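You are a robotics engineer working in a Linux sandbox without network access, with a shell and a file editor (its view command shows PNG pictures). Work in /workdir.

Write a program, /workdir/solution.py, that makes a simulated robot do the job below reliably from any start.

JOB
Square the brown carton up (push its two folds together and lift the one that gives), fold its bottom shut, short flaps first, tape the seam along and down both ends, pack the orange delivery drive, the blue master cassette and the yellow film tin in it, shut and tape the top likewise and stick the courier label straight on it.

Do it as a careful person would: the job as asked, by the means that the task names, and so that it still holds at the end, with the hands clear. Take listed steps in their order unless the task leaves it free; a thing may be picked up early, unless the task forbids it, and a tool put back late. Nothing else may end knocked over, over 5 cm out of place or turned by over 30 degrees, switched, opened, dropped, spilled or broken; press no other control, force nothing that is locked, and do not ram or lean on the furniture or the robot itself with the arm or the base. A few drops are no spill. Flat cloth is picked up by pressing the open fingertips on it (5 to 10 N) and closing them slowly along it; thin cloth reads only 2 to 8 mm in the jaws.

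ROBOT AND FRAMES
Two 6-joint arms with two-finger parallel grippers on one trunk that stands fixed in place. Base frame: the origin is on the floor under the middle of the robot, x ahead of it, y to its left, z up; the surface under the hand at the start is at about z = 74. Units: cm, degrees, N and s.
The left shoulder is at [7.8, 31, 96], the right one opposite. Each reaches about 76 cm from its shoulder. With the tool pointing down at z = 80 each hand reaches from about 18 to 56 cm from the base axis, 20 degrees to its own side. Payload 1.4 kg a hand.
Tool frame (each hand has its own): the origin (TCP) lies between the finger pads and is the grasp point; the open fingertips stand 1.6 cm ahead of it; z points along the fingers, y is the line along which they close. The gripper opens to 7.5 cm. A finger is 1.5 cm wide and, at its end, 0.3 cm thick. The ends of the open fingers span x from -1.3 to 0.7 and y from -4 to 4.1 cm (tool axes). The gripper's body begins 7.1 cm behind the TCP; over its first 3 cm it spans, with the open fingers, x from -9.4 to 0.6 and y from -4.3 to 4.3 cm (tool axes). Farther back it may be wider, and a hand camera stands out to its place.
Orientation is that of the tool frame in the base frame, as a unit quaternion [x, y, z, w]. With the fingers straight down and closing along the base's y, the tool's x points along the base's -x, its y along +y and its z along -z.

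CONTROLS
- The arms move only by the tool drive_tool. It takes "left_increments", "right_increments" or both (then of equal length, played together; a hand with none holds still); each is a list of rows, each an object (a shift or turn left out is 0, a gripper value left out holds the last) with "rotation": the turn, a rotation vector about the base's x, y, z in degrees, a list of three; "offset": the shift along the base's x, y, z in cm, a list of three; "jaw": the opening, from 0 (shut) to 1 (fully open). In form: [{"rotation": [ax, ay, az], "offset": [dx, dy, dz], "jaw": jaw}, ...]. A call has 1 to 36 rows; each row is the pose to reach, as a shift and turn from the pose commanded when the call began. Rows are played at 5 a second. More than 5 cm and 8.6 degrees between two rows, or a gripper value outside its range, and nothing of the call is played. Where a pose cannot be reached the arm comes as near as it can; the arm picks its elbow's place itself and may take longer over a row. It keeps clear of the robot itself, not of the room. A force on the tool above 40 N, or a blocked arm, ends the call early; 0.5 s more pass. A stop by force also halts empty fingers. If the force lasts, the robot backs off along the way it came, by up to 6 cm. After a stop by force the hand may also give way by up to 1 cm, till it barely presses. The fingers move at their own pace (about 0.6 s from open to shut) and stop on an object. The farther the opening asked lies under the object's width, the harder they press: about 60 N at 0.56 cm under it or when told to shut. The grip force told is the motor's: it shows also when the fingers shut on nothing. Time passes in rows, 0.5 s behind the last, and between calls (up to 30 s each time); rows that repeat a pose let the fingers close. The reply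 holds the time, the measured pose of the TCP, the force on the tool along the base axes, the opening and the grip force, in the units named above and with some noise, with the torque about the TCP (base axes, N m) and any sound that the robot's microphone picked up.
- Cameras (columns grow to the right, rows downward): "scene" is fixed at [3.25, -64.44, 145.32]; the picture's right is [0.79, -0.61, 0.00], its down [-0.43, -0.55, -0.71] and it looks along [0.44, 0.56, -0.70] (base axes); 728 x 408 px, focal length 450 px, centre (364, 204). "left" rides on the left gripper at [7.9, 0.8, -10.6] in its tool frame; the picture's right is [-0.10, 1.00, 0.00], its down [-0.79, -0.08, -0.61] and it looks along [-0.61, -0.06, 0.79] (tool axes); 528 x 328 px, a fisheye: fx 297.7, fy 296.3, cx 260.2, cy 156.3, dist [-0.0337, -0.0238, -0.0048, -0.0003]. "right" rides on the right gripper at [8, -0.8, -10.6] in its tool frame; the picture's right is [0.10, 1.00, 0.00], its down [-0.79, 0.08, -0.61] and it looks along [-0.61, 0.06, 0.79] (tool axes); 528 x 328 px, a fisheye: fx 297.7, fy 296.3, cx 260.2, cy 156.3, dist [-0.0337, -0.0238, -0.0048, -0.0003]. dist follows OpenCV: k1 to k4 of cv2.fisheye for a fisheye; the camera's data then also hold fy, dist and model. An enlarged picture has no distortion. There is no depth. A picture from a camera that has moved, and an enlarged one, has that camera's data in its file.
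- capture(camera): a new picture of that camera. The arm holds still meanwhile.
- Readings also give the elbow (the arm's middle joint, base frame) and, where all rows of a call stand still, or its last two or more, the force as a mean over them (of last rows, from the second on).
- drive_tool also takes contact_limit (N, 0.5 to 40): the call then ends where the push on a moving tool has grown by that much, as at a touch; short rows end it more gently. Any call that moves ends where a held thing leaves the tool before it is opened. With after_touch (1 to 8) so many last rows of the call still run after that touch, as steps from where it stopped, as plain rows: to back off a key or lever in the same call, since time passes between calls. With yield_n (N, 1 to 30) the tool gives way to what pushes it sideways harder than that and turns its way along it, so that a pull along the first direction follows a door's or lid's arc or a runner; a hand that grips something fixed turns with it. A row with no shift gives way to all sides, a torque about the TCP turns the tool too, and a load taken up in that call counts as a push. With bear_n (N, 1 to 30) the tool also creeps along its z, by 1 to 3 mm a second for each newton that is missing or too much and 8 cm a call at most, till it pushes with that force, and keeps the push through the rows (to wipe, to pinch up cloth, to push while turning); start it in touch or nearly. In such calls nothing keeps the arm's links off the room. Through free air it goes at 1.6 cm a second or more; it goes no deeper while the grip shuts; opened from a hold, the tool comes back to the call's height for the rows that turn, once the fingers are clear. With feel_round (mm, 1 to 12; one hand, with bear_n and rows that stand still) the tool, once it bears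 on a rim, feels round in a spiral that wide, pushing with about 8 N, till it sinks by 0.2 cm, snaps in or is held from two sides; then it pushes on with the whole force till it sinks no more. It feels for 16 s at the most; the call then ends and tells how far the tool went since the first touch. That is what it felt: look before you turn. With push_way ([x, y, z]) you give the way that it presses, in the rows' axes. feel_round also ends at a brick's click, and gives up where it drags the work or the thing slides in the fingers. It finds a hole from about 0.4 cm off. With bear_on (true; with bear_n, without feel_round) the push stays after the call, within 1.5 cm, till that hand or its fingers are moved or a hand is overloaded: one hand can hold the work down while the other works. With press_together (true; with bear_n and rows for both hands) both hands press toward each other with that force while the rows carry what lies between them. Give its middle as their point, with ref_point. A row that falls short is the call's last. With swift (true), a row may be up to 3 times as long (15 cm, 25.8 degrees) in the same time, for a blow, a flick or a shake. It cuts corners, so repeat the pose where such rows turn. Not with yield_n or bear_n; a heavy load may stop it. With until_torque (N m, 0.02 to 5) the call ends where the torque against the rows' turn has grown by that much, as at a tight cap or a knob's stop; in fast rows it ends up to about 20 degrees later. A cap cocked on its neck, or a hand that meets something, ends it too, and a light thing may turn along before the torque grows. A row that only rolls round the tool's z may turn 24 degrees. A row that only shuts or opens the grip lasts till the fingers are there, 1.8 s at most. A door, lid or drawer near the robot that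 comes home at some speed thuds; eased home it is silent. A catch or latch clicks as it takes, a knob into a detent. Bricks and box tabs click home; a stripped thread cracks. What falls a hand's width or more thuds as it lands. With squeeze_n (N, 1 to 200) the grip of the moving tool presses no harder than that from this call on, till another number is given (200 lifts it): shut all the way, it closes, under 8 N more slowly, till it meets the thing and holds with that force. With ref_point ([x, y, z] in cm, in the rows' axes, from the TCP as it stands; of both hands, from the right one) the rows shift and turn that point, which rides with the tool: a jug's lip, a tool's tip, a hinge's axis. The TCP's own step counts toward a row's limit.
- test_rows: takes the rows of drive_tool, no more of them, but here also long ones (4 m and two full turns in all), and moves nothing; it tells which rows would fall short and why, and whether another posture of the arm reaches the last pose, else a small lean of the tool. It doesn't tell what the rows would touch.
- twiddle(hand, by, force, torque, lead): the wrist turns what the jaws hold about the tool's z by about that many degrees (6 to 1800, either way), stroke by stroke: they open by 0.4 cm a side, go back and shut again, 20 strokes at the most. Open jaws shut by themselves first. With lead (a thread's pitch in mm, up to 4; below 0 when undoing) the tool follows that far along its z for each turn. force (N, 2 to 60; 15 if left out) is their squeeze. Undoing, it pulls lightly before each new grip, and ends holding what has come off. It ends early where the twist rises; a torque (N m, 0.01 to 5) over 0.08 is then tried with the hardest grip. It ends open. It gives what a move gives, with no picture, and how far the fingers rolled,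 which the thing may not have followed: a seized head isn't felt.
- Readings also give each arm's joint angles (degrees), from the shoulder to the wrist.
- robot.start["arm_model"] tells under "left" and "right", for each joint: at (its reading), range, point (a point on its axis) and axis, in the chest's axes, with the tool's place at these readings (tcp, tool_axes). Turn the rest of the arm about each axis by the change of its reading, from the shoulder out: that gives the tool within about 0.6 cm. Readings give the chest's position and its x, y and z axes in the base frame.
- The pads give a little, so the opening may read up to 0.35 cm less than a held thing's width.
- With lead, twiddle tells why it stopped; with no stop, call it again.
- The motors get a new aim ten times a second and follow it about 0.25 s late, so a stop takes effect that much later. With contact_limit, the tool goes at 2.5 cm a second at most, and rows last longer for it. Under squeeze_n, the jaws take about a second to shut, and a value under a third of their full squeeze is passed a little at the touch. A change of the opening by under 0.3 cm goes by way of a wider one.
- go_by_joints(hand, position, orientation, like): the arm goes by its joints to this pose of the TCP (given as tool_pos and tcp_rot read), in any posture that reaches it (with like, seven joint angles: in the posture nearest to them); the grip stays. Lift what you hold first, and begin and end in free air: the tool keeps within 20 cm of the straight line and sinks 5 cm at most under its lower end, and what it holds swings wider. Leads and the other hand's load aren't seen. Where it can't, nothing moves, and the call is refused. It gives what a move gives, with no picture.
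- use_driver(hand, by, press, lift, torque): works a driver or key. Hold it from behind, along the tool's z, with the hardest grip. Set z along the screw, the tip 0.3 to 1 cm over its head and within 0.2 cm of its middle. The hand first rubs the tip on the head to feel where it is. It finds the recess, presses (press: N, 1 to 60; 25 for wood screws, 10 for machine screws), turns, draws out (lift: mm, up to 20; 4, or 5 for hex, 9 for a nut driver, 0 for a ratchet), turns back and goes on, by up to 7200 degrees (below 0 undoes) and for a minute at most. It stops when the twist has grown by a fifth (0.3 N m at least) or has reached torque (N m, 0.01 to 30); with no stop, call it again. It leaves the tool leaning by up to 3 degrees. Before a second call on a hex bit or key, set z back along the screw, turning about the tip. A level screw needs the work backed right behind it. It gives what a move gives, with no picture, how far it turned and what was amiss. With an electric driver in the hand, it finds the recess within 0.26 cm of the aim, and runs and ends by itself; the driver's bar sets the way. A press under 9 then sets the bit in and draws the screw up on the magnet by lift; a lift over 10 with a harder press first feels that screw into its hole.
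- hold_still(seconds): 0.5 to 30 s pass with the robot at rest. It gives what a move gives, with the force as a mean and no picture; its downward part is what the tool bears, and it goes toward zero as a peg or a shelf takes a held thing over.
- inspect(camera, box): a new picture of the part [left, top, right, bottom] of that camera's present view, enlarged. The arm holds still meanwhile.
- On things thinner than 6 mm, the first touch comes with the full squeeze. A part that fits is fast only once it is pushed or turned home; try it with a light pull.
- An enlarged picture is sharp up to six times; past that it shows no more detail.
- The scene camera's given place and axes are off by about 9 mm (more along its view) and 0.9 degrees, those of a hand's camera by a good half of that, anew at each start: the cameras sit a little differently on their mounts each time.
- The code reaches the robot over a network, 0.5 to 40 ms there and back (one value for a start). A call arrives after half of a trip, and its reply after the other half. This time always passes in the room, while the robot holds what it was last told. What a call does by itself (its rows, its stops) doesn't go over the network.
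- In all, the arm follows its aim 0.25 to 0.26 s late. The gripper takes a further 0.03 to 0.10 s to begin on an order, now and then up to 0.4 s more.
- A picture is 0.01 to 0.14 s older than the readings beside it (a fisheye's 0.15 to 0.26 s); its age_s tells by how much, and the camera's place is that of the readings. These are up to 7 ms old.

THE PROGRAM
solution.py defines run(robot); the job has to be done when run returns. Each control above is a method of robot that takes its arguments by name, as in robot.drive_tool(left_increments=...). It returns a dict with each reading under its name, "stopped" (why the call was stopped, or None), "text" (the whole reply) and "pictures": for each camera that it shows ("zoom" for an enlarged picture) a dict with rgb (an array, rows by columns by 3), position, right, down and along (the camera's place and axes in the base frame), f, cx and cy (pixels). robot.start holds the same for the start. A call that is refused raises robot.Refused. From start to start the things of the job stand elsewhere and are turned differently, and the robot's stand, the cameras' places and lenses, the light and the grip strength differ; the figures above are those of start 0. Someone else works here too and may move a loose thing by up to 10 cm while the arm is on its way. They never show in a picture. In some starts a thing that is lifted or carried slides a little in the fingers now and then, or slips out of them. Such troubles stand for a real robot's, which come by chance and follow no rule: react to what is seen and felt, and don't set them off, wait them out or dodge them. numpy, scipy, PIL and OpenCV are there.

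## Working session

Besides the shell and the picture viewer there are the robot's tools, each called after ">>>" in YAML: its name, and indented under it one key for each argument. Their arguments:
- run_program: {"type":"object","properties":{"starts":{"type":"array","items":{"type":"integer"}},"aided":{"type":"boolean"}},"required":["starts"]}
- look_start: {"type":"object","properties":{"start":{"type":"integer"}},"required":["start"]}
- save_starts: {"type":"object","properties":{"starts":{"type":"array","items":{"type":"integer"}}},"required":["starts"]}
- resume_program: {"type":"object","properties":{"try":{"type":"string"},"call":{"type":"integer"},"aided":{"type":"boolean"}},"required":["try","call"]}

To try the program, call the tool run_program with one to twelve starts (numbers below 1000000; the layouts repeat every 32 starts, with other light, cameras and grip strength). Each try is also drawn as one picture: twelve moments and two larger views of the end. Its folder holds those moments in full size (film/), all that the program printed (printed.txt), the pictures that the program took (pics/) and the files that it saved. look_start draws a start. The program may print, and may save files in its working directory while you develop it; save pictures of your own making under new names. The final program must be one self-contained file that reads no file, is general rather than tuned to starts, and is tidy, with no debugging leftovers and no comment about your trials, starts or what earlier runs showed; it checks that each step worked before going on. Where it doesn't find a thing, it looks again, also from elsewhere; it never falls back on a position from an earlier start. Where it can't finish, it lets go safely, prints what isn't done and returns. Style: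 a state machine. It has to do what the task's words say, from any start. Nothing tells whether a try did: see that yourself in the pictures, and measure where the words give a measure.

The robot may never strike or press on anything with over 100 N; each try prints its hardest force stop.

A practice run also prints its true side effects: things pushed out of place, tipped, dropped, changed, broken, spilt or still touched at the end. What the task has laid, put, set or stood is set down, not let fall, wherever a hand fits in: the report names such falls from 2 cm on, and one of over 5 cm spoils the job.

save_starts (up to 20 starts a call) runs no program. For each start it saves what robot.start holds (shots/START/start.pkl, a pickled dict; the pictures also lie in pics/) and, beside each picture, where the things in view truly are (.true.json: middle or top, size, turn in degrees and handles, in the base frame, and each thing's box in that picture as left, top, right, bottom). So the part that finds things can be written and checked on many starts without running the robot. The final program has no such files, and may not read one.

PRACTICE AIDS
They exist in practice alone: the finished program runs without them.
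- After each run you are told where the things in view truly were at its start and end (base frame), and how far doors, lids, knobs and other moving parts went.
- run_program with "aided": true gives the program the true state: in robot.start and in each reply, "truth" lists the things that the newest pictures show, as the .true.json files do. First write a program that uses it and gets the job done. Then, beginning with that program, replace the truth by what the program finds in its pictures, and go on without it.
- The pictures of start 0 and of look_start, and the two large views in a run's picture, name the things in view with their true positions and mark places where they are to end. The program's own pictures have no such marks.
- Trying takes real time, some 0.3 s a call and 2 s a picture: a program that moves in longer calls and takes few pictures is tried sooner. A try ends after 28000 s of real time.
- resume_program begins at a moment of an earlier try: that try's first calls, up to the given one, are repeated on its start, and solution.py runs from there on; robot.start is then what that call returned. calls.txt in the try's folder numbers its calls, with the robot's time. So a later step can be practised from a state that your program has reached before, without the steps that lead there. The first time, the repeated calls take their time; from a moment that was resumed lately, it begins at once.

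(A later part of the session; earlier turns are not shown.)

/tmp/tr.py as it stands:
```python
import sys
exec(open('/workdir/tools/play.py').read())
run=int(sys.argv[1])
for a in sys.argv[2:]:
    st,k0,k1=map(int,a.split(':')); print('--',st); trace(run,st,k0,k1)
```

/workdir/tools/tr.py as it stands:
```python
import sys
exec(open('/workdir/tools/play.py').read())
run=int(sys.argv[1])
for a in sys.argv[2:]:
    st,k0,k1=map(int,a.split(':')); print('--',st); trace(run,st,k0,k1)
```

```bash
cd /workdir
python3 tools/tr.py 79 14:183:185 14:243:248 16:270:273 | sed 's/ top.*//' | cut -c1-130; python3 tools/tr.py 76 36:130:134 39:128:132 40:160:164 42:129:133 66:140:144| sed 's/ top.*//' | cut -c1-130; sed -n 75,89p tools/replica.py | cut -c1-330; grep -n 'vertex\|P=dict\|P={' tools/replica.py | cut -c1-700
```

```text
-- 14
#183 n4 l 43.6,4.4,0.2 F-1,12,5 r 45.1,-27.0,6.5 F0,-13,1 box 44.8,-11.3,77.7 y0 r-11 p91 th2 
#184 n4 l 43.8,4.3,0.3 F0,15,5 r 45.0,-26.9,6.7 F-0,-16,3 box 44.8,-11.3,77.7 y-0 r-11 p91 th2 
#185 n4 l 43.8,4.6,0.3 F0,0,0 r 45.0,-26.6,6.8 F-0,0,-0 box 44.8,-11.7,75.4 y-1 r0 p90 th9 
-- 14
#243 n16 l 44.1,8.0,5.7 F-1,0,-1 r 44.9,-24.0,12.4 F-1,1,-2 box 44.9,-14.6,75.7 y-3 r0 p90 th12 
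#244 n6 l 32.5,2.8,22.5 F2,-2,0 r 44.9,-24.0,12.4 F-0,-1,-1 box 44.9,-14.6,75.7 y-3 r0 p90 th12 
#245 n5 l 32.5,2.8,22.5 F-0,1,-0 r 28.4,-16.6,19.4 F2,1,1 box 44.9,-14.6,75.7 y-3 r0 p90 th12 
-- 16
#270 n10 l 44.3,4.1,-0.3 F0,6,4 r 44.5,-28.2,6.8 F0,-7,-0 box 43.7,-12.0,77.8 y1 r-11 p91 th2 
#271 n4 l 44.2,4.1,-0.3 F2,10,6 r 44.5,-27.9,7.1 F0,-12,1 box 43.7,-11.9,78.0 y1 r-12 p91 th2 
#272 n4 l 44.2,4.1,-0.3 F-0,12,5 r 44.5,-27.8,7.1 F2,-14,2 box 43.7,-11.8,78.0 y2 r-12 p90 th2 
#273 n4 l 44.3,4.2,-0.3 F1,0,-1 r 44.9,-27.2,7.2 F0,-1,-1 box 43.8,-12.2,75.6 y2 r-0 p90 th10 
-- 36
#130 n10 l 32.6,4.4,22.5 F-2,2,-2 r 44.0,-26.9,11.4 F1,1,-0 box 45.2,-12.2,74.6 y1 r0 p90 th2 
#131 n6 l 32.6,4.4,22.5 F1,-0,-1 r 27.9,-16.7,19.9 F1,-1,0 box 45.2,-12.2,74.6 y1 r0 p90 th2 
-- 39
#128 n12 l 43.9,6.5,2.8 F1,0,-1 r 43.4,-25.2,11.7 F-1,1,-1 box 45.2,-10.8,74.6 y3 r0 p90 th2 
#129 n9 l 32.4,4.9,22.6 F3,-2,1 r 43.4,-25.2,11.7 F1,0,-1 box 45.2,-10.8,74.6 y3 r0 p90 th2 
#130 n7 l 32.3,4.9,22.6 F1,-0,-0 r 32.7,-17.5,22.9 F1,-0,0 box 45.2,-10.8,74.6 y3 r0 p90 th2 
-- 40
#160 n12 l 46.5,6.9,2.7 F-1,-0,-1 r 46.9,-25.4,11.8 F-3,1,-0 box 47.4,-10.7,74.6 y2 r0 p90 th2 
#161 n9 l 34.7,5.3,22.6 F-1,0,-1 r 46.9,-25.4,11.8 F-0,0,-0 box 47.4,-10.7,74.6 y2 r0 p90 th2 
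#162 n6 l 34.7,5.2,22.6 F0,-0,-0 r 30.7,-15.2,19.6 F4,2,1 box 47.4,-10.7,74.6 y2 r0 p90 th2 
-- 42
#129 n12 l 40.1,0.5,2.7 F0,0,-2 r 40.5,-32.2,12.3 F-3,2,0 box 41.0,-17.2,74.6 y4 r0 p90 th2 
#130 n11 l 33.2,-3.0,18.4 F-2,1,-2 r 40.6,-32.2,12.2 F-0,-1,-0 box 41.1,-17.2,74.6 y4 r0 p90 th2 
#131 n6 l 33.2,-3.0,18.4 F0,1,0 r 27.4,-23.5,23.1 F2,-0,2 box 41.1,-17.2,74.6 y4 r0 p90 th2 
-- 66
#140 n12 l 41.0,-2.0,2.7 F-0,-0,-2 r 43.5,-34.2,11.6 F-1,1,-1 box 42.7,-19.7,74.6 y2 r0 p90 th2 
#141 n10 l 34.2,-4.8,18.6 F-3,5,-2 r 43.5,-34.2,11.6 F-1,1,0 box 42.7,-19.7,74.6 y2 r0 p90 th2 
#142 n6 l 34.1,-4.8,18.7 F1,0,0 r 29.9,-24.7,22.5 F3,-1,2 box 42.7,-19.7,74.6 y2 r0 p90 th2 
    def _run(s,dt,q1):
        n=max(1,int(round(dt/0.02))); q0=dict(s.q); m,d=s.m,s.d
        for i in range(n):
            for h in HANDS:
                d.ctrl[s.ai[h]]=np.radians(q0[h]+(q1.get(h,q0[h])-q0[h])*(i+1)/n-s.M[h].at)
                s.jc[h]+=np.clip(s.jaw[h]-(0.1 if s.jaw[h]==0 else 0)-s.jc[h],-.033,.033); d.ctrl[s.ai[h][5]+1:s.ai[h][5]+3]=s.jc[h]*.0375
            for _ in range(5):
                mujoco.mj_step(m,d,2); th=d.qpos[s.ci]; y=math.radians(9); k=9/70
                s.rest=np.maximum(s.rest,0.64*th-0.2); m.qpos_spring[s.ci]=np.where(s.isflap,np.clip(s.rest,th-0.28,th+0.28),np.clip(m.qpos_spring[s.ci],(th-y)/(1+k),(th+y)/(1+k)))
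        s.q.update(q1); f=np.zeros(6)
        for i,(a,b) in enumerate(d.contact.geom[:d.ncon]):
            a,b=sorted((s.names[a],s.names[b])); arm=[x for x in(a,b) if x.startswith(('left_','right_'))]; ab=a+'|'+b
            if any('finger' not in x for x in arm) or len(arm)==2 or any(k in ab for k in('leaflet','feeder','stand')) or ('table' not in ab and 'handle' not in ab and ('gun' in ab or a in s.items or b in s.items)):
                mujoco.mj_contactForce(m,d,i,f); key=ab.replace('fingerp','finger').replace('fingern','finger')
                if f[0]>0.05 and not ((a in s.items or b in s.items) and ('finger' in ab or 'bottom flap' in ab or (a in s.items and b in s.items) or f[0]<2)) and 'roller' not in ab: s.hits[key]=max(s.hits.get(key,0),f[0])
13:        s.P=P=dict(dict(mu=U(0.9,1.4),tor=U(0.0005,0.0015),fr=U(0.7,1.6),crease=U(0.85,1.2),mass=0.07,mut=U(0.35,0.5)),**P)
20:                meshes+='<mesh name="f%s%d" vertex="%s"/>'%(nm,k,S(np.array([(x,sg*y,z) for x,z in prof for y in(0,th(z))])/100))
110:        P={h:[c0[h]]+[Pose(c0[h].p+r['offset'],from_rotvec(r['rotation'])@c0[h].R) for r in rows[h]] for h in rows}
```

```bash
cd /workdir; ls src exp tools; wc src/*
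```

```text
exp:
a1.py
a2.py
p1.py
p2.py
r1.py
r2.py
r3.py
r4.py
r5.py
s1.py
tp.py
v1.py
x.py

src:
a_core.py
b_things.py
c_pilot.py
d_camera.py
e_eyes.py
f_job.py
z_dev.py

tools:
build.py
cl.py
dr.py
ed.py
evalbox.py
kin.py
last.sh
layouts.json
lib.py
logs.sh
mont.py
ne.py
plan.py
play.py
pp.py
replica.py
rrun.py
side.py
su.py
tp.py
tr.py
tv.py
   313   1674  14152 src/a_core.py
   147    869   6545 src/b_things.py
   166   1105   9406 src/c_pilot.py
   213   1452  12636 src/d_camera.py
   244   1769  15304 src/e_eyes.py
   897   5401  47021 src/f_job.py
   214   1645  12733 src/z_dev.py
  2194  13915 117797 total
```

```bash
cd /workdir; cat src/f_job.py | head -520
```

```text
# ---------------------------------------------------------------- the job

class Taper:
    """Guides the gun's roller over the carton. In the lid's frame x runs along the seam, away from the robot."""

    END = 11.6  # x of the roller's axis when it touches an end wall
    PUSH = 7.0
    ROLLER = Gun.TAPING_HOLD.inv() @ Gun.ROLLER

    def __init__(self, arms, lid):
        self.arms, self.lid, self.trim = arms, lid, NOTHING
        self.low = -5.1 if lid.p[2] > TABLE + 13 else -4.1  # the top's tape ends where the bottom's does

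    def step(self, x, z, lean, force=NOTHING):
        """The step that has the roller at x and z on the seam and the handle leaning back."""
        c, s, _ = spoke(lean)
        axes = np.array([(s, 0, -c), (c, 0, s), (0, -1, 0)]).T @ Gun.TAPING_HOLD.R
        return {"right": self.lid @ placing(self.ROLLER, (x, 0, z), axes, force)}

    def far_steps(self):
        end = self.END
        return [self.step(10, 5.5, 20), self.step(8.5, 2.8, 8), self.step(end + 2.9, 2.2, 18), self.step(end + 2.9, self.low, 5),
                self.step(end, -1, 5, -self.PUSH * X)]

    def near_steps(self):
        end, push = -self.END, self.PUSH * X
        return [self.step(-9, 1.3, 50, -6 * Z), self.step(end - 1.6, -1, 56), self.step(end, -1, 56, push),
                self.step(end, self.low, 56, push), self.step(end - 4.5, -4, 33)]

    def steadying(self, x=1, yaw=0, tilt=35):
        """Steps that press the left fingertips on the lid, out of the other arm's way."""
        return within(self.lid, *({"left": finger("left", (x, y, z), 25, tilt, -press * Z, yaw)}
                                  for y, z, press in ((5, 4, 0), (3, 0.4, 0), (3, 0.4, 21))))

    def roller(self):
        return self.lid.inv() @ (self.arms.pose("right") @ self.ROLLER)

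    def sight(self, bare, view):
        """Allow for how far off the seam the roller shows in the left hand's view; `bare` is that view without the gun."""
        ys, (x, y, z) = np.arange(-70, 71) / 10, self.roller()

        def across(view, image, xs, zs):
            return view.sample(self.lid @ slab(xs, zs, ys).reshape(-1, len(ys), 3)[..., (0, 2, 1)], image.astype(np.float32))

        light = np.log(across(bare, bare.light * bare.seen, range(1, 6), [0]).mean(0) + 0.01)
        dip = (np.minimum(np.roll(light, 4), np.roll(light, -4)) - light) * (np.abs(ys) < 2.5)
        seam = ys[dip.argmax()] if dip.max() > 0.08 else 0.0
        changed = ramp(np.abs(np.log((view.smooth + 9) / (bare.smooth + 9))).max(-1), 0.2, 0.4)
        tape = np.minimum(changed, ramp(view.strength, 0.3, 0.5))
        band = across(view, (2 * tape - 1) * view.seen, [x - 1.2], z - np.linspace(0.4, 1.8, 6)).mean(0)
        match = np.convolve(band, np.ones(49) / 49, "same")
        if match.max() < 0.3:
            raise Trouble("the tape gun's roller does not show over the seam")
        middle = ys[match > match.max() - 0.01].mean()
        self.lid = self.lid @ Pose((seam + y - middle) * Y)

    def roll(self, x, z, lean, push=NOTHING, slack=0.7):
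        """Take the roller to a place, trimming the force on the axes that it is free on; tells if tape was heard to unwind."""
        arms, free, calls = self.arms, push == 0, len(self.arms.heard)
        limit = vec(3.0, 1.0 if push.any() else 2.0, 3.0)
        for _ in range(4):
            arms.move(self.step(x, z, lean, push + self.trim * free), speed=5, spin=25)
            miss = ((x, 0, z) - self.roller()) * free
            give = arms.model["right"].give(arms.joints("right"), self.ROLLER) @ self.lid.R
            compliance = np.radians(give.T @ (give * ArmModel.STIFFNESS[:, None]))
            self.trim = np.clip((self.trim + np.linalg.solve(compliance, miss)) * free, -limit, limit)
            if np.abs(miss[::2] if push.any() else miss).max() < slack:
                break
        if np.abs(miss[::2]).max() > 4.5:
            raise Trouble("the tape gun is held up")
        return "rip" in " ".join(arms.heard[calls:])

    @staticmethod
    def check(unwound, least, where):
        if sum(unwound) < least:
            raise Trouble(f"the tape did not take {where}")

    def up_far_end(self):
        end = self.END
        self.arms.move(self.far_steps()[2], speed=8)
        self.roll(end + 2.4, self.low, 5, slack=0.4)
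        self.roll(end, self.low, 5, -1.5 * X, 0.45)
        self.lid = self.lid @ Pose(np.clip(self.roller()[0] - end, -1.5, 1.5) * X)
        unwound = [self.roll(end, z, 5, -self.PUSH * X) for z in np.linspace(self.low, -2.2, 4)]
        self.check([*unwound, any(self.roll(end, z, 5, -self.PUSH * X) for z in (-1.3, -0.9, -0.5))], 2, "on the far end")
        self.roll(end, -0.4, 5, -2.5 * X)
        self.roll(end, 0.2, 5, -1.2 * X)
        self.roll(end - 1.0, 1.9, 7)
        self.roll(9.2, 1.9, 7, slack=0.5)
        self.roll(9.2, 1.4, 8, -3 * Z)

    def begin_seam(self):
        """Roll toward the left hand, as far as it takes for the tape to hold the flaps."""
        unwound = [self.roll(x, 1.5, 9, -self.PUSH * Z) for x in (9.0, 7.7, 6.3)]
        self.check([*unwound, any(self.roll(x, 1.5, 10, -self.PUSH * Z) for x in (5.0, 4.3, 3.7))], 2, "on the flaps")

    def finish_seam(self):
        unwound = []
        for x in np.linspace(3.4, -9.2, 8):
            lean = np.interp(x, (-9, -5, 1, 9), (50, 34, 18, 8))
            unwound += [self.roll(x, 1.5, lean, -self.PUSH * Z)]
            if abs(self.roller()[1]) > 0.7:  # the roller has strayed, and cannot slip back while it presses
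                unwound += [self.roll(x, 1.7, lean), self.roll(x, 1.5, lean, -self.PUSH * Z)]
        self.check(unwound, 5, "along the seam")

    def down_near_end(self):
        """The gun's cheek catches on the wall's edge, so the roller hops over it. Then the gun tips till its blade cuts."""
        arms, end, push = self.arms, -self.END, self.PUSH * X
        self.roll(-10, 1.8, 54, -Z, 1.5)
        self.roll(end - 1.4, 1.3, 56, slack=1.0)
        unwound, wall = [], end
        for z in (-0.8, -1.2, *np.linspace(-2.6, -5.6, 6)):
            if z > -2 and any(unwound):
                continue
            if z > -3 or self.roller()[2] > z + 1.7:
                self.trim, out = NOTHING, wall - (1.2 if z > -3 else 1.6)
                self.roll(out, self.roller()[2], 56, slack=3.0)
                self.roll(out, z, 56, slack=0.5)
                unwound += [self.roll(end, z, 56, 0.3 * push, 2.0)]
                wall = np.clip(self.roller()[0], end - 1.5, wall)
            unwound += [self.roll(end, z, 56, push, 2.0 if z > -2 else 1.0)]
            if self.roller()[2] < (self.low + 0.2 if sum(unwound) > 2 else -4.9):
                break
        for lean in (48, 42, 37, 32):
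            calls = len(arms.heard)
            self.roll(end, self.low + 0.5, lean, 4 * X, 3.0)
            if " ".join(arms.heard[calls:]).strip().endswith("snap"):
                break
        arms.move(self.near_steps()[-1], speed=6)
        self.check(unwound, 2, "on the near end")


class Job:
    """The state machine. Each state does one step, checks it, and returns the state to go on with."""

    def __init__(self, robot):
        self.arms = Arms(robot)
        self.carton, self.gun, self.feeder = Carton(), Gun(), Feeder()
        self.items = [Item("delivery drive", "orange", (9.1, 5.5, 2.0), (6.4, 3.7), 3.6),
                      Item("film tin", "yellow", (5.5, 5.5, 2.1), (3.9, 2.8), -5.6),
                      Item("master cassette", "blue", (7.5, 5.2, 1.7), (6.0, 3.6), 0.5, layer=2.1)]
        self.pilot = Pilot(self.arms, [self.carton, self.gun, self.feeder, *self.items])
        self.eyes = Eyes(self.arms, self.pilot)
        self.unpacked = list(self.items)
        self.gun_home = self.flat_place = self.tape_place = self.pack_place = None
        self.held = {}  # for a hand: what it holds, and the pose in which it took it
        self.label_tilt = self.label_skew = 0.0
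        self.gaps = itertools.cycle((0.7, 0.5, 1.0))  # openings that bring the right hand's upper fingertip up to the crease

    def run(self):
        again = {self.square_up: self.lay_out, self.widen: self.lay_out, self.stand_up: self.lay_out,
                 self.short_flaps: self.spread_flaps, self.long_flaps: self.spread_flaps, self.take_gun: self.long_flaps,
                 self.tape: self.long_flaps, self.lay_gun_down: self.check_tape, self.check_tape: self.long_flaps,
                 self.pack: self.look_inside, self.stick_label: self.check_label}
        state, troubles = self.survey, collections.Counter()
        while state:
            try:
                state = state()
            except (Trouble, self.arms.robot.Refused) as trouble:
                print(f"{state.__name__}: {trouble}")
                troubles[state] += 1
                if not self.recover() or troubles[state] > 3:
                    print(f"Not done: {state.__name__} and the steps after it.")
                    return
                state = again.get(state, state)

    def recover(self):
        """Put down what the hands hold, take them away and look at the carton; tells whether that went well."""
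        arms, pilot = self.arms, self.pilot
        for _ in range(3):
            try:
                for hand in HANDS[::-1]:
                    pose, empty = arms.pose(hand), not len(pilot.cargo[hand])
                    arms.move({hand: pose}, jaws={hand: min(arms.width(hand) + 1.5, OPENING)} if empty else {})
                    for _ in range(6):
                        if arms.pose(hand).p[2] < np.clip(pose.p[2] + 3.5, TABLE + 19, TABLE + 25):
                            arms.move({hand: arms.pose(hand).shifted(3 * Z - pose.R[:, 2])}, speed=8)
                for hand in list(self.held):
                    self.put_back(hand)
                pilot.park()
                if not self.carton.taped:
                    self.carton.long = min(self.carton.long, Carton.SPRUNG)
                if self.gun_home:
                    self.eyes.locate(self.carton)
                return True
            except (Trouble, arms.robot.Refused) as trouble:
                print(f"recover: {trouble}")
        return False

    def grip(self, hand, thing, width, balls, squeeze=200):
        """Shut the fingers on a thing; `balls` fill it, in the tool frame."""
        self.arms.move(jaws={hand: 0}, squeeze_n=squeeze)
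        if abs(self.arms.width(hand) - width) > 0.7:
            raise Trouble(f"the {thing.name} is not in the fingers")
        self.held[hand], self.pilot.cargo[hand] = (thing, self.arms.aim[hand]), np.array(balls)
        self.pilot.things.remove(thing)

    def let_go(self, hand, wider):
        self.arms.load[hand], self.pilot.cargo[hand] = (0.0, NOTHING), np.empty((0, 4))
        self.arms.move({hand: self.arms.aim[hand]})
        self.arms.move(jaws={hand: min(self.arms.width(hand) + wider, OPENING)}, squeeze_n=200)
        self.pilot.things.append(self.held.pop(hand)[0])

    def leave(self, hand):
        """Let go of a thing on the table and lift the hand off it."""
        self.let_go(hand, 2.8)
        self.arms.move({hand: self.arms.aim[hand].shifted(7 * Z)})

    def put_back(self, hand):
        """Lay what a hand holds where it was taken, unless it has slipped out."""
        _, hold = self.held[hand]
        if self.arms.width(hand) > 1:
            self.pilot.park(OTHER[hand])
            self.pilot.go({hand: hold.shifted(7 * Z)})
            self.arms.move({hand: hold}, speed=6)
        self.leave(hand)

    def come_to(self, thing, hand, plan, opening):
        """Go to the first of the steps that plan() gives and look again from there; returns the steps planned anew."""
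        for _ in range(4):
            self.pilot.go(plan()[0], {hand: opening})
            before = thing.frame.p
            if not self.eyes.measure(thing, self.eyes.look([hand])):
                self.eyes.locate(thing, [hand])
            if np.linalg.norm(thing.frame.p - before) < 1.5:
                steps = plan()
                self.pilot.go(steps[0], {hand: opening})
                return steps
        raise Trouble(f"the {thing.name} does not stay in its place")

    # ---- looking round and making room

    def survey(self):
        self.eyes.survey(self.carton, [self.gun, self.feeder, *self.items])
        self.eyes.locate(self.gun, ["right"])
        for thing in (self.feeder, *self.items):
            self.eyes.locate(thing, ["left"])
        self.gun_home = self.gun.frame
        return self.turn_gun

    def turn_gun(self):
        """Slide the gun out of the carton's way, and round to where the wrist can take it for taping."""
        x, y, own = self.gun.values

        def plan(yaw, nearer, aside):
            return within(level(x - nearer, aside, yaw), {"right": Gun.TAPING_HOLD}, {"right": Gun.TAPING_HOLD.shifted(7 * Z)})

        if y > -37 or self.pilot.choose(plan, yaw=[own], nearer=[0], aside=[y])[1] < 0:
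            choice, _ = self.pilot.choose(plan, yaw=range(30, 75, 10), nearer=(0, 2, 4, 6, 8), aside=[min(y, -39.5)])
            self.slide_gun(level(x - choice["nearer"], choice["aside"], choice["yaw"]))
        return self.plan

    def plan(self):
        """Pick the places where the carton is squared up, taped and packed."""
        front, pilot = self.eyes.front, self.pilot
        fixed = Solids(self.feeder.parts() + self.gun.parts())

        def spots(x, y, outline):
            grid = [vec(x + dx, y + dy, TABLE) for dx in (0, 2, -2, -4, 4) for dy in range(-10, 15, 2)]
            return sorted(grid, key=lambda p: 2 * abs(p[0] - x) + abs(p[1] - y) - 9 * min(0, fixed.distance(p + outline).min()))[:9]

        def taping(spot, yaw):
            tapers = [Taper(self.arms, level(*spot[:2], yaw, height)) for height in (16.4, 10.1)]
            return [step for taper in tapers for step in
                    taper.far_steps() + [{**taper.steadying()[-1], **step} for step in taper.near_steps()]]

        def packing(spot, yaw):
            return [step for item in self.items for step in self.lowering(item, level(*spot[:2], yaw))]

        def squaring(spot):
            return [step for phase in self.popping(Pose(spot + 11.6 * Y)) + self.clasping(Pose(spot)) for step in phase[:7]]

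        choice, _ = pilot.choose(taping, spot=spots(np.clip(front + 10, 44, 48), -3, drum(0, 0, 14.5, [3])), yaw=(-28, -33, -23))
        self.tape_place = level(*choice["spot"][:2], choice["yaw"])
        choice, _ = pilot.choose(packing, spot=spots(np.clip(front + 9, 38, 47), max(3, front - 26), drum(0, 0, 13, [3])), yaw=(60, 50, 70))
        self.pack_place = level(*choice["spot"][:2], choice["yaw"])
        x, y = self.tape_place.p[:2]
        outline = slab(range(-12, 15, 2), range(-26, 13, 2), [3])
        self.flat_place = Pose(pilot.choose(squaring, fixed, spot=spots(x, y + 2, outline))[0]["spot"])
        return self.clear

    def clear(self):
        """Slide the things to pack out of the carton's way, to where the left hand reaches them well."""
        needed = [self.flat_place @ slab((-12, 12), (-24, 11), (0, 9)), self.flat_place @ slab((-2, 10), (10, 23), (0, 9)),
                  self.tape_place @ drum(0, 0, 14.5, (0, 9)), self.pack_place @ drum(0, 0, 13, (0, 9))]
        for item in sorted(self.items, key=lambda item: self.pilot.reach("left", item.frame.p)):
            self.make_handy(item, needed)
        return self.lay_out

    def make_handy(self, item, needed):
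        neighbours = Solids(self.feeder.parts() + [other.parts()[0] for other in self.unpacked if other is not item])
        needed = Solids(needed)

        def faults(points, spare):
            points = points + Z
            return np.maximum([item.radius + spare - needed.distance(points),
                               item.radius + spare + 1 - neighbours.distance(points),
                               item.radius + spare - 2 - self.eyes.bare_table(points),
                               self.pilot.reach("left", points) - 46 + spare,
                               29 + spare - points[..., 0]], 0).sum(0)

        for tries in range(6):
            if faults(item.frame.p, 0.0) == 0:
                return
            begin = item.frame.p
            grid = slab(range(22, 75), range(-20, 48), [TABLE])
            goal = grid[np.argmin(30 * faults(grid, 1.5) + np.linalg.norm(grid - begin, axis=1) - 1.05 * grid[:, 1])]
            if np.linalg.norm(goal - begin) < 2.0 + tries:
                return
            self.drag(item, self.slide_way(item, goal, grid[::2]))
            self.eyes.locate(item, ["left"])
        raise Trouble(f"the {item.name} could not be slid within reach")

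    def slide_way(self, item, goal, turns):
        """A way over the table with one turn, clear of the feeder and, as far as can be, of the other things."""
        begin, shares = item.frame.p, np.linspace(0, 1, 12)[:, None, None]
        hard, soft = Solids(self.feeder.parts()), self.pilot.solids(item)
        costs = 0
        for end in (begin, goal):
            points = end + shares * (turns - end) + 0.5 * Z
            short = [weight * np.maximum(item.radius + 1 - room, 0) ** 2 for weight, room in
                     ((3, hard.distance(points)), (1, soft.distance(points)), (1, self.eyes.bare_table(points) + 2),
                      (1, points[..., 0] - 30 + item.radius))]
            costs = costs + np.linalg.norm(turns - end, axis=1) * (1 + np.sum(short, 0).mean(0))
        return [begin, turns[np.argmin(costs)], goal]

    def drawing(self, thing, hand, points):
        """Steps that press a fingertip on a thing at the first point and draw it through the others."""
        pilot = self.pilot

        def plan(pitch, roll, yaw):
            def at(point, force=NOTHING):
                lean = np.interp(pilot.reach(hand, point), (25, 45, 56, 62), (8, 22, 25, 35)) + pitch
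                return {hand: finger(hand, point, lean, 0, force, pilot.outward(hand, point) + yaw, roll)}

            pulls = [at(b, 3 * unit(b - a + 1e-6) - 5 * Z) for a, b in zip(points, points[1:])]
            return [at(points[0] + 3.5 * Z), at(points[0], -5 * Z), *pulls, at(points[-1]), at(points[-1] + 4 * Z)]

        return pilot.steps(plan, pilot.solids(thing), pitch=(0, -8, 5, -16), roll=(0, -25, 25), yaw=(0, 20, -20))

    def drag(self, item, way):
        """Draw a thing over the table with a fingertip on its middle, or, from far off, between the fingers."""
        arms, pilot = self.arms, self.pilot
        way = np.vstack([np.linspace(a, b, 8)[:-1] for a, b in zip(way, way[1:])] + way[-1:])
        hand = "right" if pilot.reach("left", way[0]) > max(pilot.reach("right", way[0]), 62) else "left"
        pinch = pilot.reach(hand, way[0]) > 63
        if pinch or hand == "right":
            way = way[:np.argmax(pilot.reach("left", way) < 58) + 1]

        def plan():
            points = way + np.outer(np.linspace(1, 0, len(way)), item.frame.p - way[0])

            def pinching(pitch, share):
                outward = pilot.outward(hand, points[0])
                yaw = outward + share * wrap(item.values[2] - outward, 180) * (not item.round)
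                grip = 1.6 * Z + (3.8 - item.length / 2) * spoke(yaw)
                return [{hand: finger(hand, point + grip, pitch, yaw=yaw)} for point in (points[0] + 4 * Z, *points, points[-1] + 5 * Z)]

            if pinch:
                return pilot.steps(pinching, pilot.solids(item), pitch=(42, 46, 50, 53), share=(1.0, 0.7))
            return self.drawing(item, hand, points + (item.height - 0.1) * Z)

        pilot.park(OTHER[hand])
        _, touch, *pulls, away = self.come_to(item, hand, plan, OPENING * pinch)
        if np.linalg.norm(item.frame.p - way[0]) > 3:
            return
        arms.move(touch, speed=5)
        arms.move(jaws={hand: 0})
        arms.move(*pulls, speed=5 if pinch else 9)
        arms.move(jaws={hand: OPENING * pinch})
        arms.move(away)
        item.values[:2] = way[-1, :2]

    def lay_out(self):
        """Slide the flat carton to where both its folds are free."""
        carton = self.carton
        others, outline = self.pilot.solids(carton), slab(np.linspace(-11.5, 11.5, 9), np.linspace(-23, 10, 12), [1])
        for _ in range(4):
            self.eyes.locate(carton)
            begin = carton.frame @ Pose(R=turn(Z, -90))
            if carton.values[3] > carton.AJAR:
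                return self.widen if carton.lying else self.spread_flaps
            if (begin.gap(self.flat_place) < (1.8, 7)).all():
                return self.square_up

            def frames(aside):
                return [begin.shifted(aside).toward(self.flat_place, share) for share in np.linspace(0, 1, 6)]

            def room(aside):
                return min(2.0, *(others.distance(frame @ outline).min() for frame in frames(aside))) - 0.05 * np.abs(aside).sum()

            way = [begin] + frames(max(slab((0, -3), (1, 4, 7), [0]), key=room))
            over, *steps = together(*(self.drawing(carton, hand, [frame @ vec(0, 11 * side - 6.5, 0.8) for frame in way])
                                      for hand, side in SIDE.items()))
            self.pilot.go(over, dict.fromkeys(HANDS, 0))
            self.arms.move(*steps, speed=8)
            carton.values[:3] = *self.flat_place.p[:2], heading(self.flat_place.R[:, 1])
        raise Trouble("the flat carton did not slide to its place")

    # ---- squaring the carton up

    @staticmethod
    def popping(anchor, span=33.0):
        """Steps that slide the fingertips against the flat carton's folds, lift the right one and push ever harder.

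        The walls give only to a push right on the creases, whose heights the slanted fingers take from the table.
        """
        def step(angle, length, push, up=0.0, slid=0.0, tilt=50):
            along = turn(X, -angle) @ -Y
            return {"left": finger("left", (0, -slid, 0.2 + up), 10, tilt, 0.9 * push * along[1] * Y - (2.5 + 0.15 * push) * (up == 0) * Z),
                    "right": finger("right", length * along + (0.4 + up) * Z, 10, 30, -push * along - 3 * (angle + up == 0) * Z)}

        def arc(corners, pushes):
            folds = [20 * X + 13 * spoke(corner) for corner in corners]
            return [step(heading(fold), np.linalg.norm(fold) + span - 33, push) for fold, push in zip(folds, pushes)]

        phases = ([step(0, 36.8, 0, up, tilt=-5) for up in (4, 0)], [step(0, 36.8, push, slid=3.2, tilt=-5) for push in (1, 5)],
                  [step(angle, span, 8) for angle in (0, 2, 7, 12)], [step(12, span, push) for push in range(11, 25, 3)],
                  arc((45, 60, 75, 88, 106), (5, 5, 5.5, 6, 6)), arc((75, 55, 42), (2, 1, 0)) + [step(14, 34, 0, 3)])
        return [within(anchor, *phase) for phase in phases]

    @staticmethod
    def widening(anchor, corner):
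        """Steps that come down beside the partly opened carton and push its raised fold on past square; and steps that let go."""
        def step(angle, push=0.0, up=0.0):
            c, s, _ = spoke(angle)
            force = min(push / s, 9) * Y
            return {"left": finger("left", (0, up / 3, 0.1 + up), 10, max(angle - 55, -5), -0.9 * force - 4 * (up == 0) * Z),
                    "right": finger("right", (0, -21 - 13 * c - up / 3, max(13 * s - 2.3, 0.8) + up), 10, -3, force)}

        return (within(anchor, step(corner, 0, 5), step(corner), *(step(angle, 4.5) for angle in np.linspace(corner, 106, 5))),
                within(anchor, step(70, 1), step(52), step(45, 0, 6)))

    def pop(self, anchor):
        """Push the folds together and lift the right one, till the creases give."""
        arms = self.arms

        def span():
            return np.linalg.norm(arms.tip("left") - arms.tip("right"))

        def from_here():
            if not 30.0 < span() < 34.5:
                raise Trouble("the flat carton is not between the fingertips")
            return self.popping(Pose((*arms.tip("left")[:2], TABLE), anchor.R), span())[2:]

        (over, down), close, *_ = self.popping(anchor)
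        self.pilot.go(over, {"left": 0, "right": next(self.gaps)})
        arms.move(down, speed=6)
        arms.move(*close, speed=3)
        arms.move(from_here()[0][0])
        lift, harder, arc, back = from_here()
        arms.move(*lift[:2], speed=0.6)
        arms.move(*lift[2:], speed=3)
        for step in harder:
            before = span()
            arms.move(step, speed=4, dwell=2)
            if span() < min(before - 0.7, 31.5):
                arms.move(*arc, speed=6, dwell=2)
                arms.move(*back, speed=6)
                return
        arms.move(*lift[::-1], over, speed=6)
        raise Trouble("the folds did not give")

    def square_up(self):
        self.pop(self.carton.frame @ Pose(11.6 * X, turn(Z, -90)))
        self.check_opened(Carton.AJAR)
        return self.stand_up if self.carton.values[3] > 44 else self.widen

    def widen(self):
        """Take the raised fold on past square, so that the carton springs back no more than it has to."""
        (over, *arc), back = self.widening(self.carton.frame @ Pose(11 * X, turn(Z, -90)), self.carton.values[3])
        self.pilot.go(over, dict.fromkeys(HANDS, 0))
        self.arms.move(*arc, speed=5, dwell=2)
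        self.arms.move(*back, speed=6)
        self.check_opened(38)
        return self.stand_up

    def check_opened(self, least):
        self.carton.values[3] = Carton.SLANTED
        self.eyes.locate(self.carton)
        if self.carton.values[3] < least:
            raise Trouble("the carton did not open")

    @staticmethod
    def clasping(frame, corner=48.0):
        """Steps that push the lying, slanted carton square by its short bottom flaps and clasp it there."""
        def step(angle, gap=0.0, push=0.0, tilt=-3):
            c, s, _ = spoke(angle)
            up, out = vec(0, -c, s), vec(0, s, c)
            left = vec(-7.5, 10, 0.35) + 5.0 * up + (0.55 + gap) * out
            edge = vec(-8.2, -10, 0.35) + 12.7 * up - 0.35 * out
            right = edge - (0, gap + (1.1 if tilt < 20 else 0.2), 2.6)
            force = push / s * unit(left - (edge if tilt < 20 else right))
            return {"left": finger("left", left, 30, 35 + 0.62 * (angle - 48), -force - push * max(c, 0) * Z),
                    "right": finger("right", right, 30, tilt, force)}

        return [within(frame, step(corner, 3.5)),
                within(frame, step(corner), *(step(angle, 0, 3.5) for angle in np.linspace(corner, 98, 5)), step(96, 0, 3.5, 65))]

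    def stand_up(self):
        """Lift the carton by its short bottom flaps, so that it swings bottom up, and crease them to hold it square."""
        carton, arms = self.carton, self.arms
        frame = carton.frame @ Pose(R=turn(Z, -90))
        near, clasp = self.clasping(frame, carton.values[3])
        self.pilot.go(near[0], dict.fromkeys(HANDS, 0))
        arms.move(*clasp, speed=4)
        begin = Pose((arms.tip("left") + arms.tip("right")) / 2, frame.R)
        first = begin.inv() @ arms.tip("left")
        last = np.linalg.norm(first) * unit(vec(-2.2, 10, 0))
        end = level(*self.flat_place.p[:2], 0, 21.2)

        def holding(left, pitch, tilt=65, push=3.5, press=0.0):
            return {hand: finger(hand, side * left, pitch, tilt, -side * push * unit(left) - press * Z) for hand, side in SIDE.items()}

        high = end.shifted(vec(-3.5, 0, 1.8))
        lift = [within(begin.toward(high, share), holding(np.linalg.norm(first) * unit(first + (last - first) * share ** 2),
                                                          30 - 15 * share))[0] for share in (0, 0.3, 0.6, 0.85, 1)]
        arms.move(*lift, speed=6, dwell=3)
        crease = within(end, holding(last, 15))
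        for inward, lower, tilt, push, press in ((0, 0.8, 62, 8, 0), (1.2, 1.2, 57, 9, 0), (2.2, 2.5, 49, 7, 3),
```

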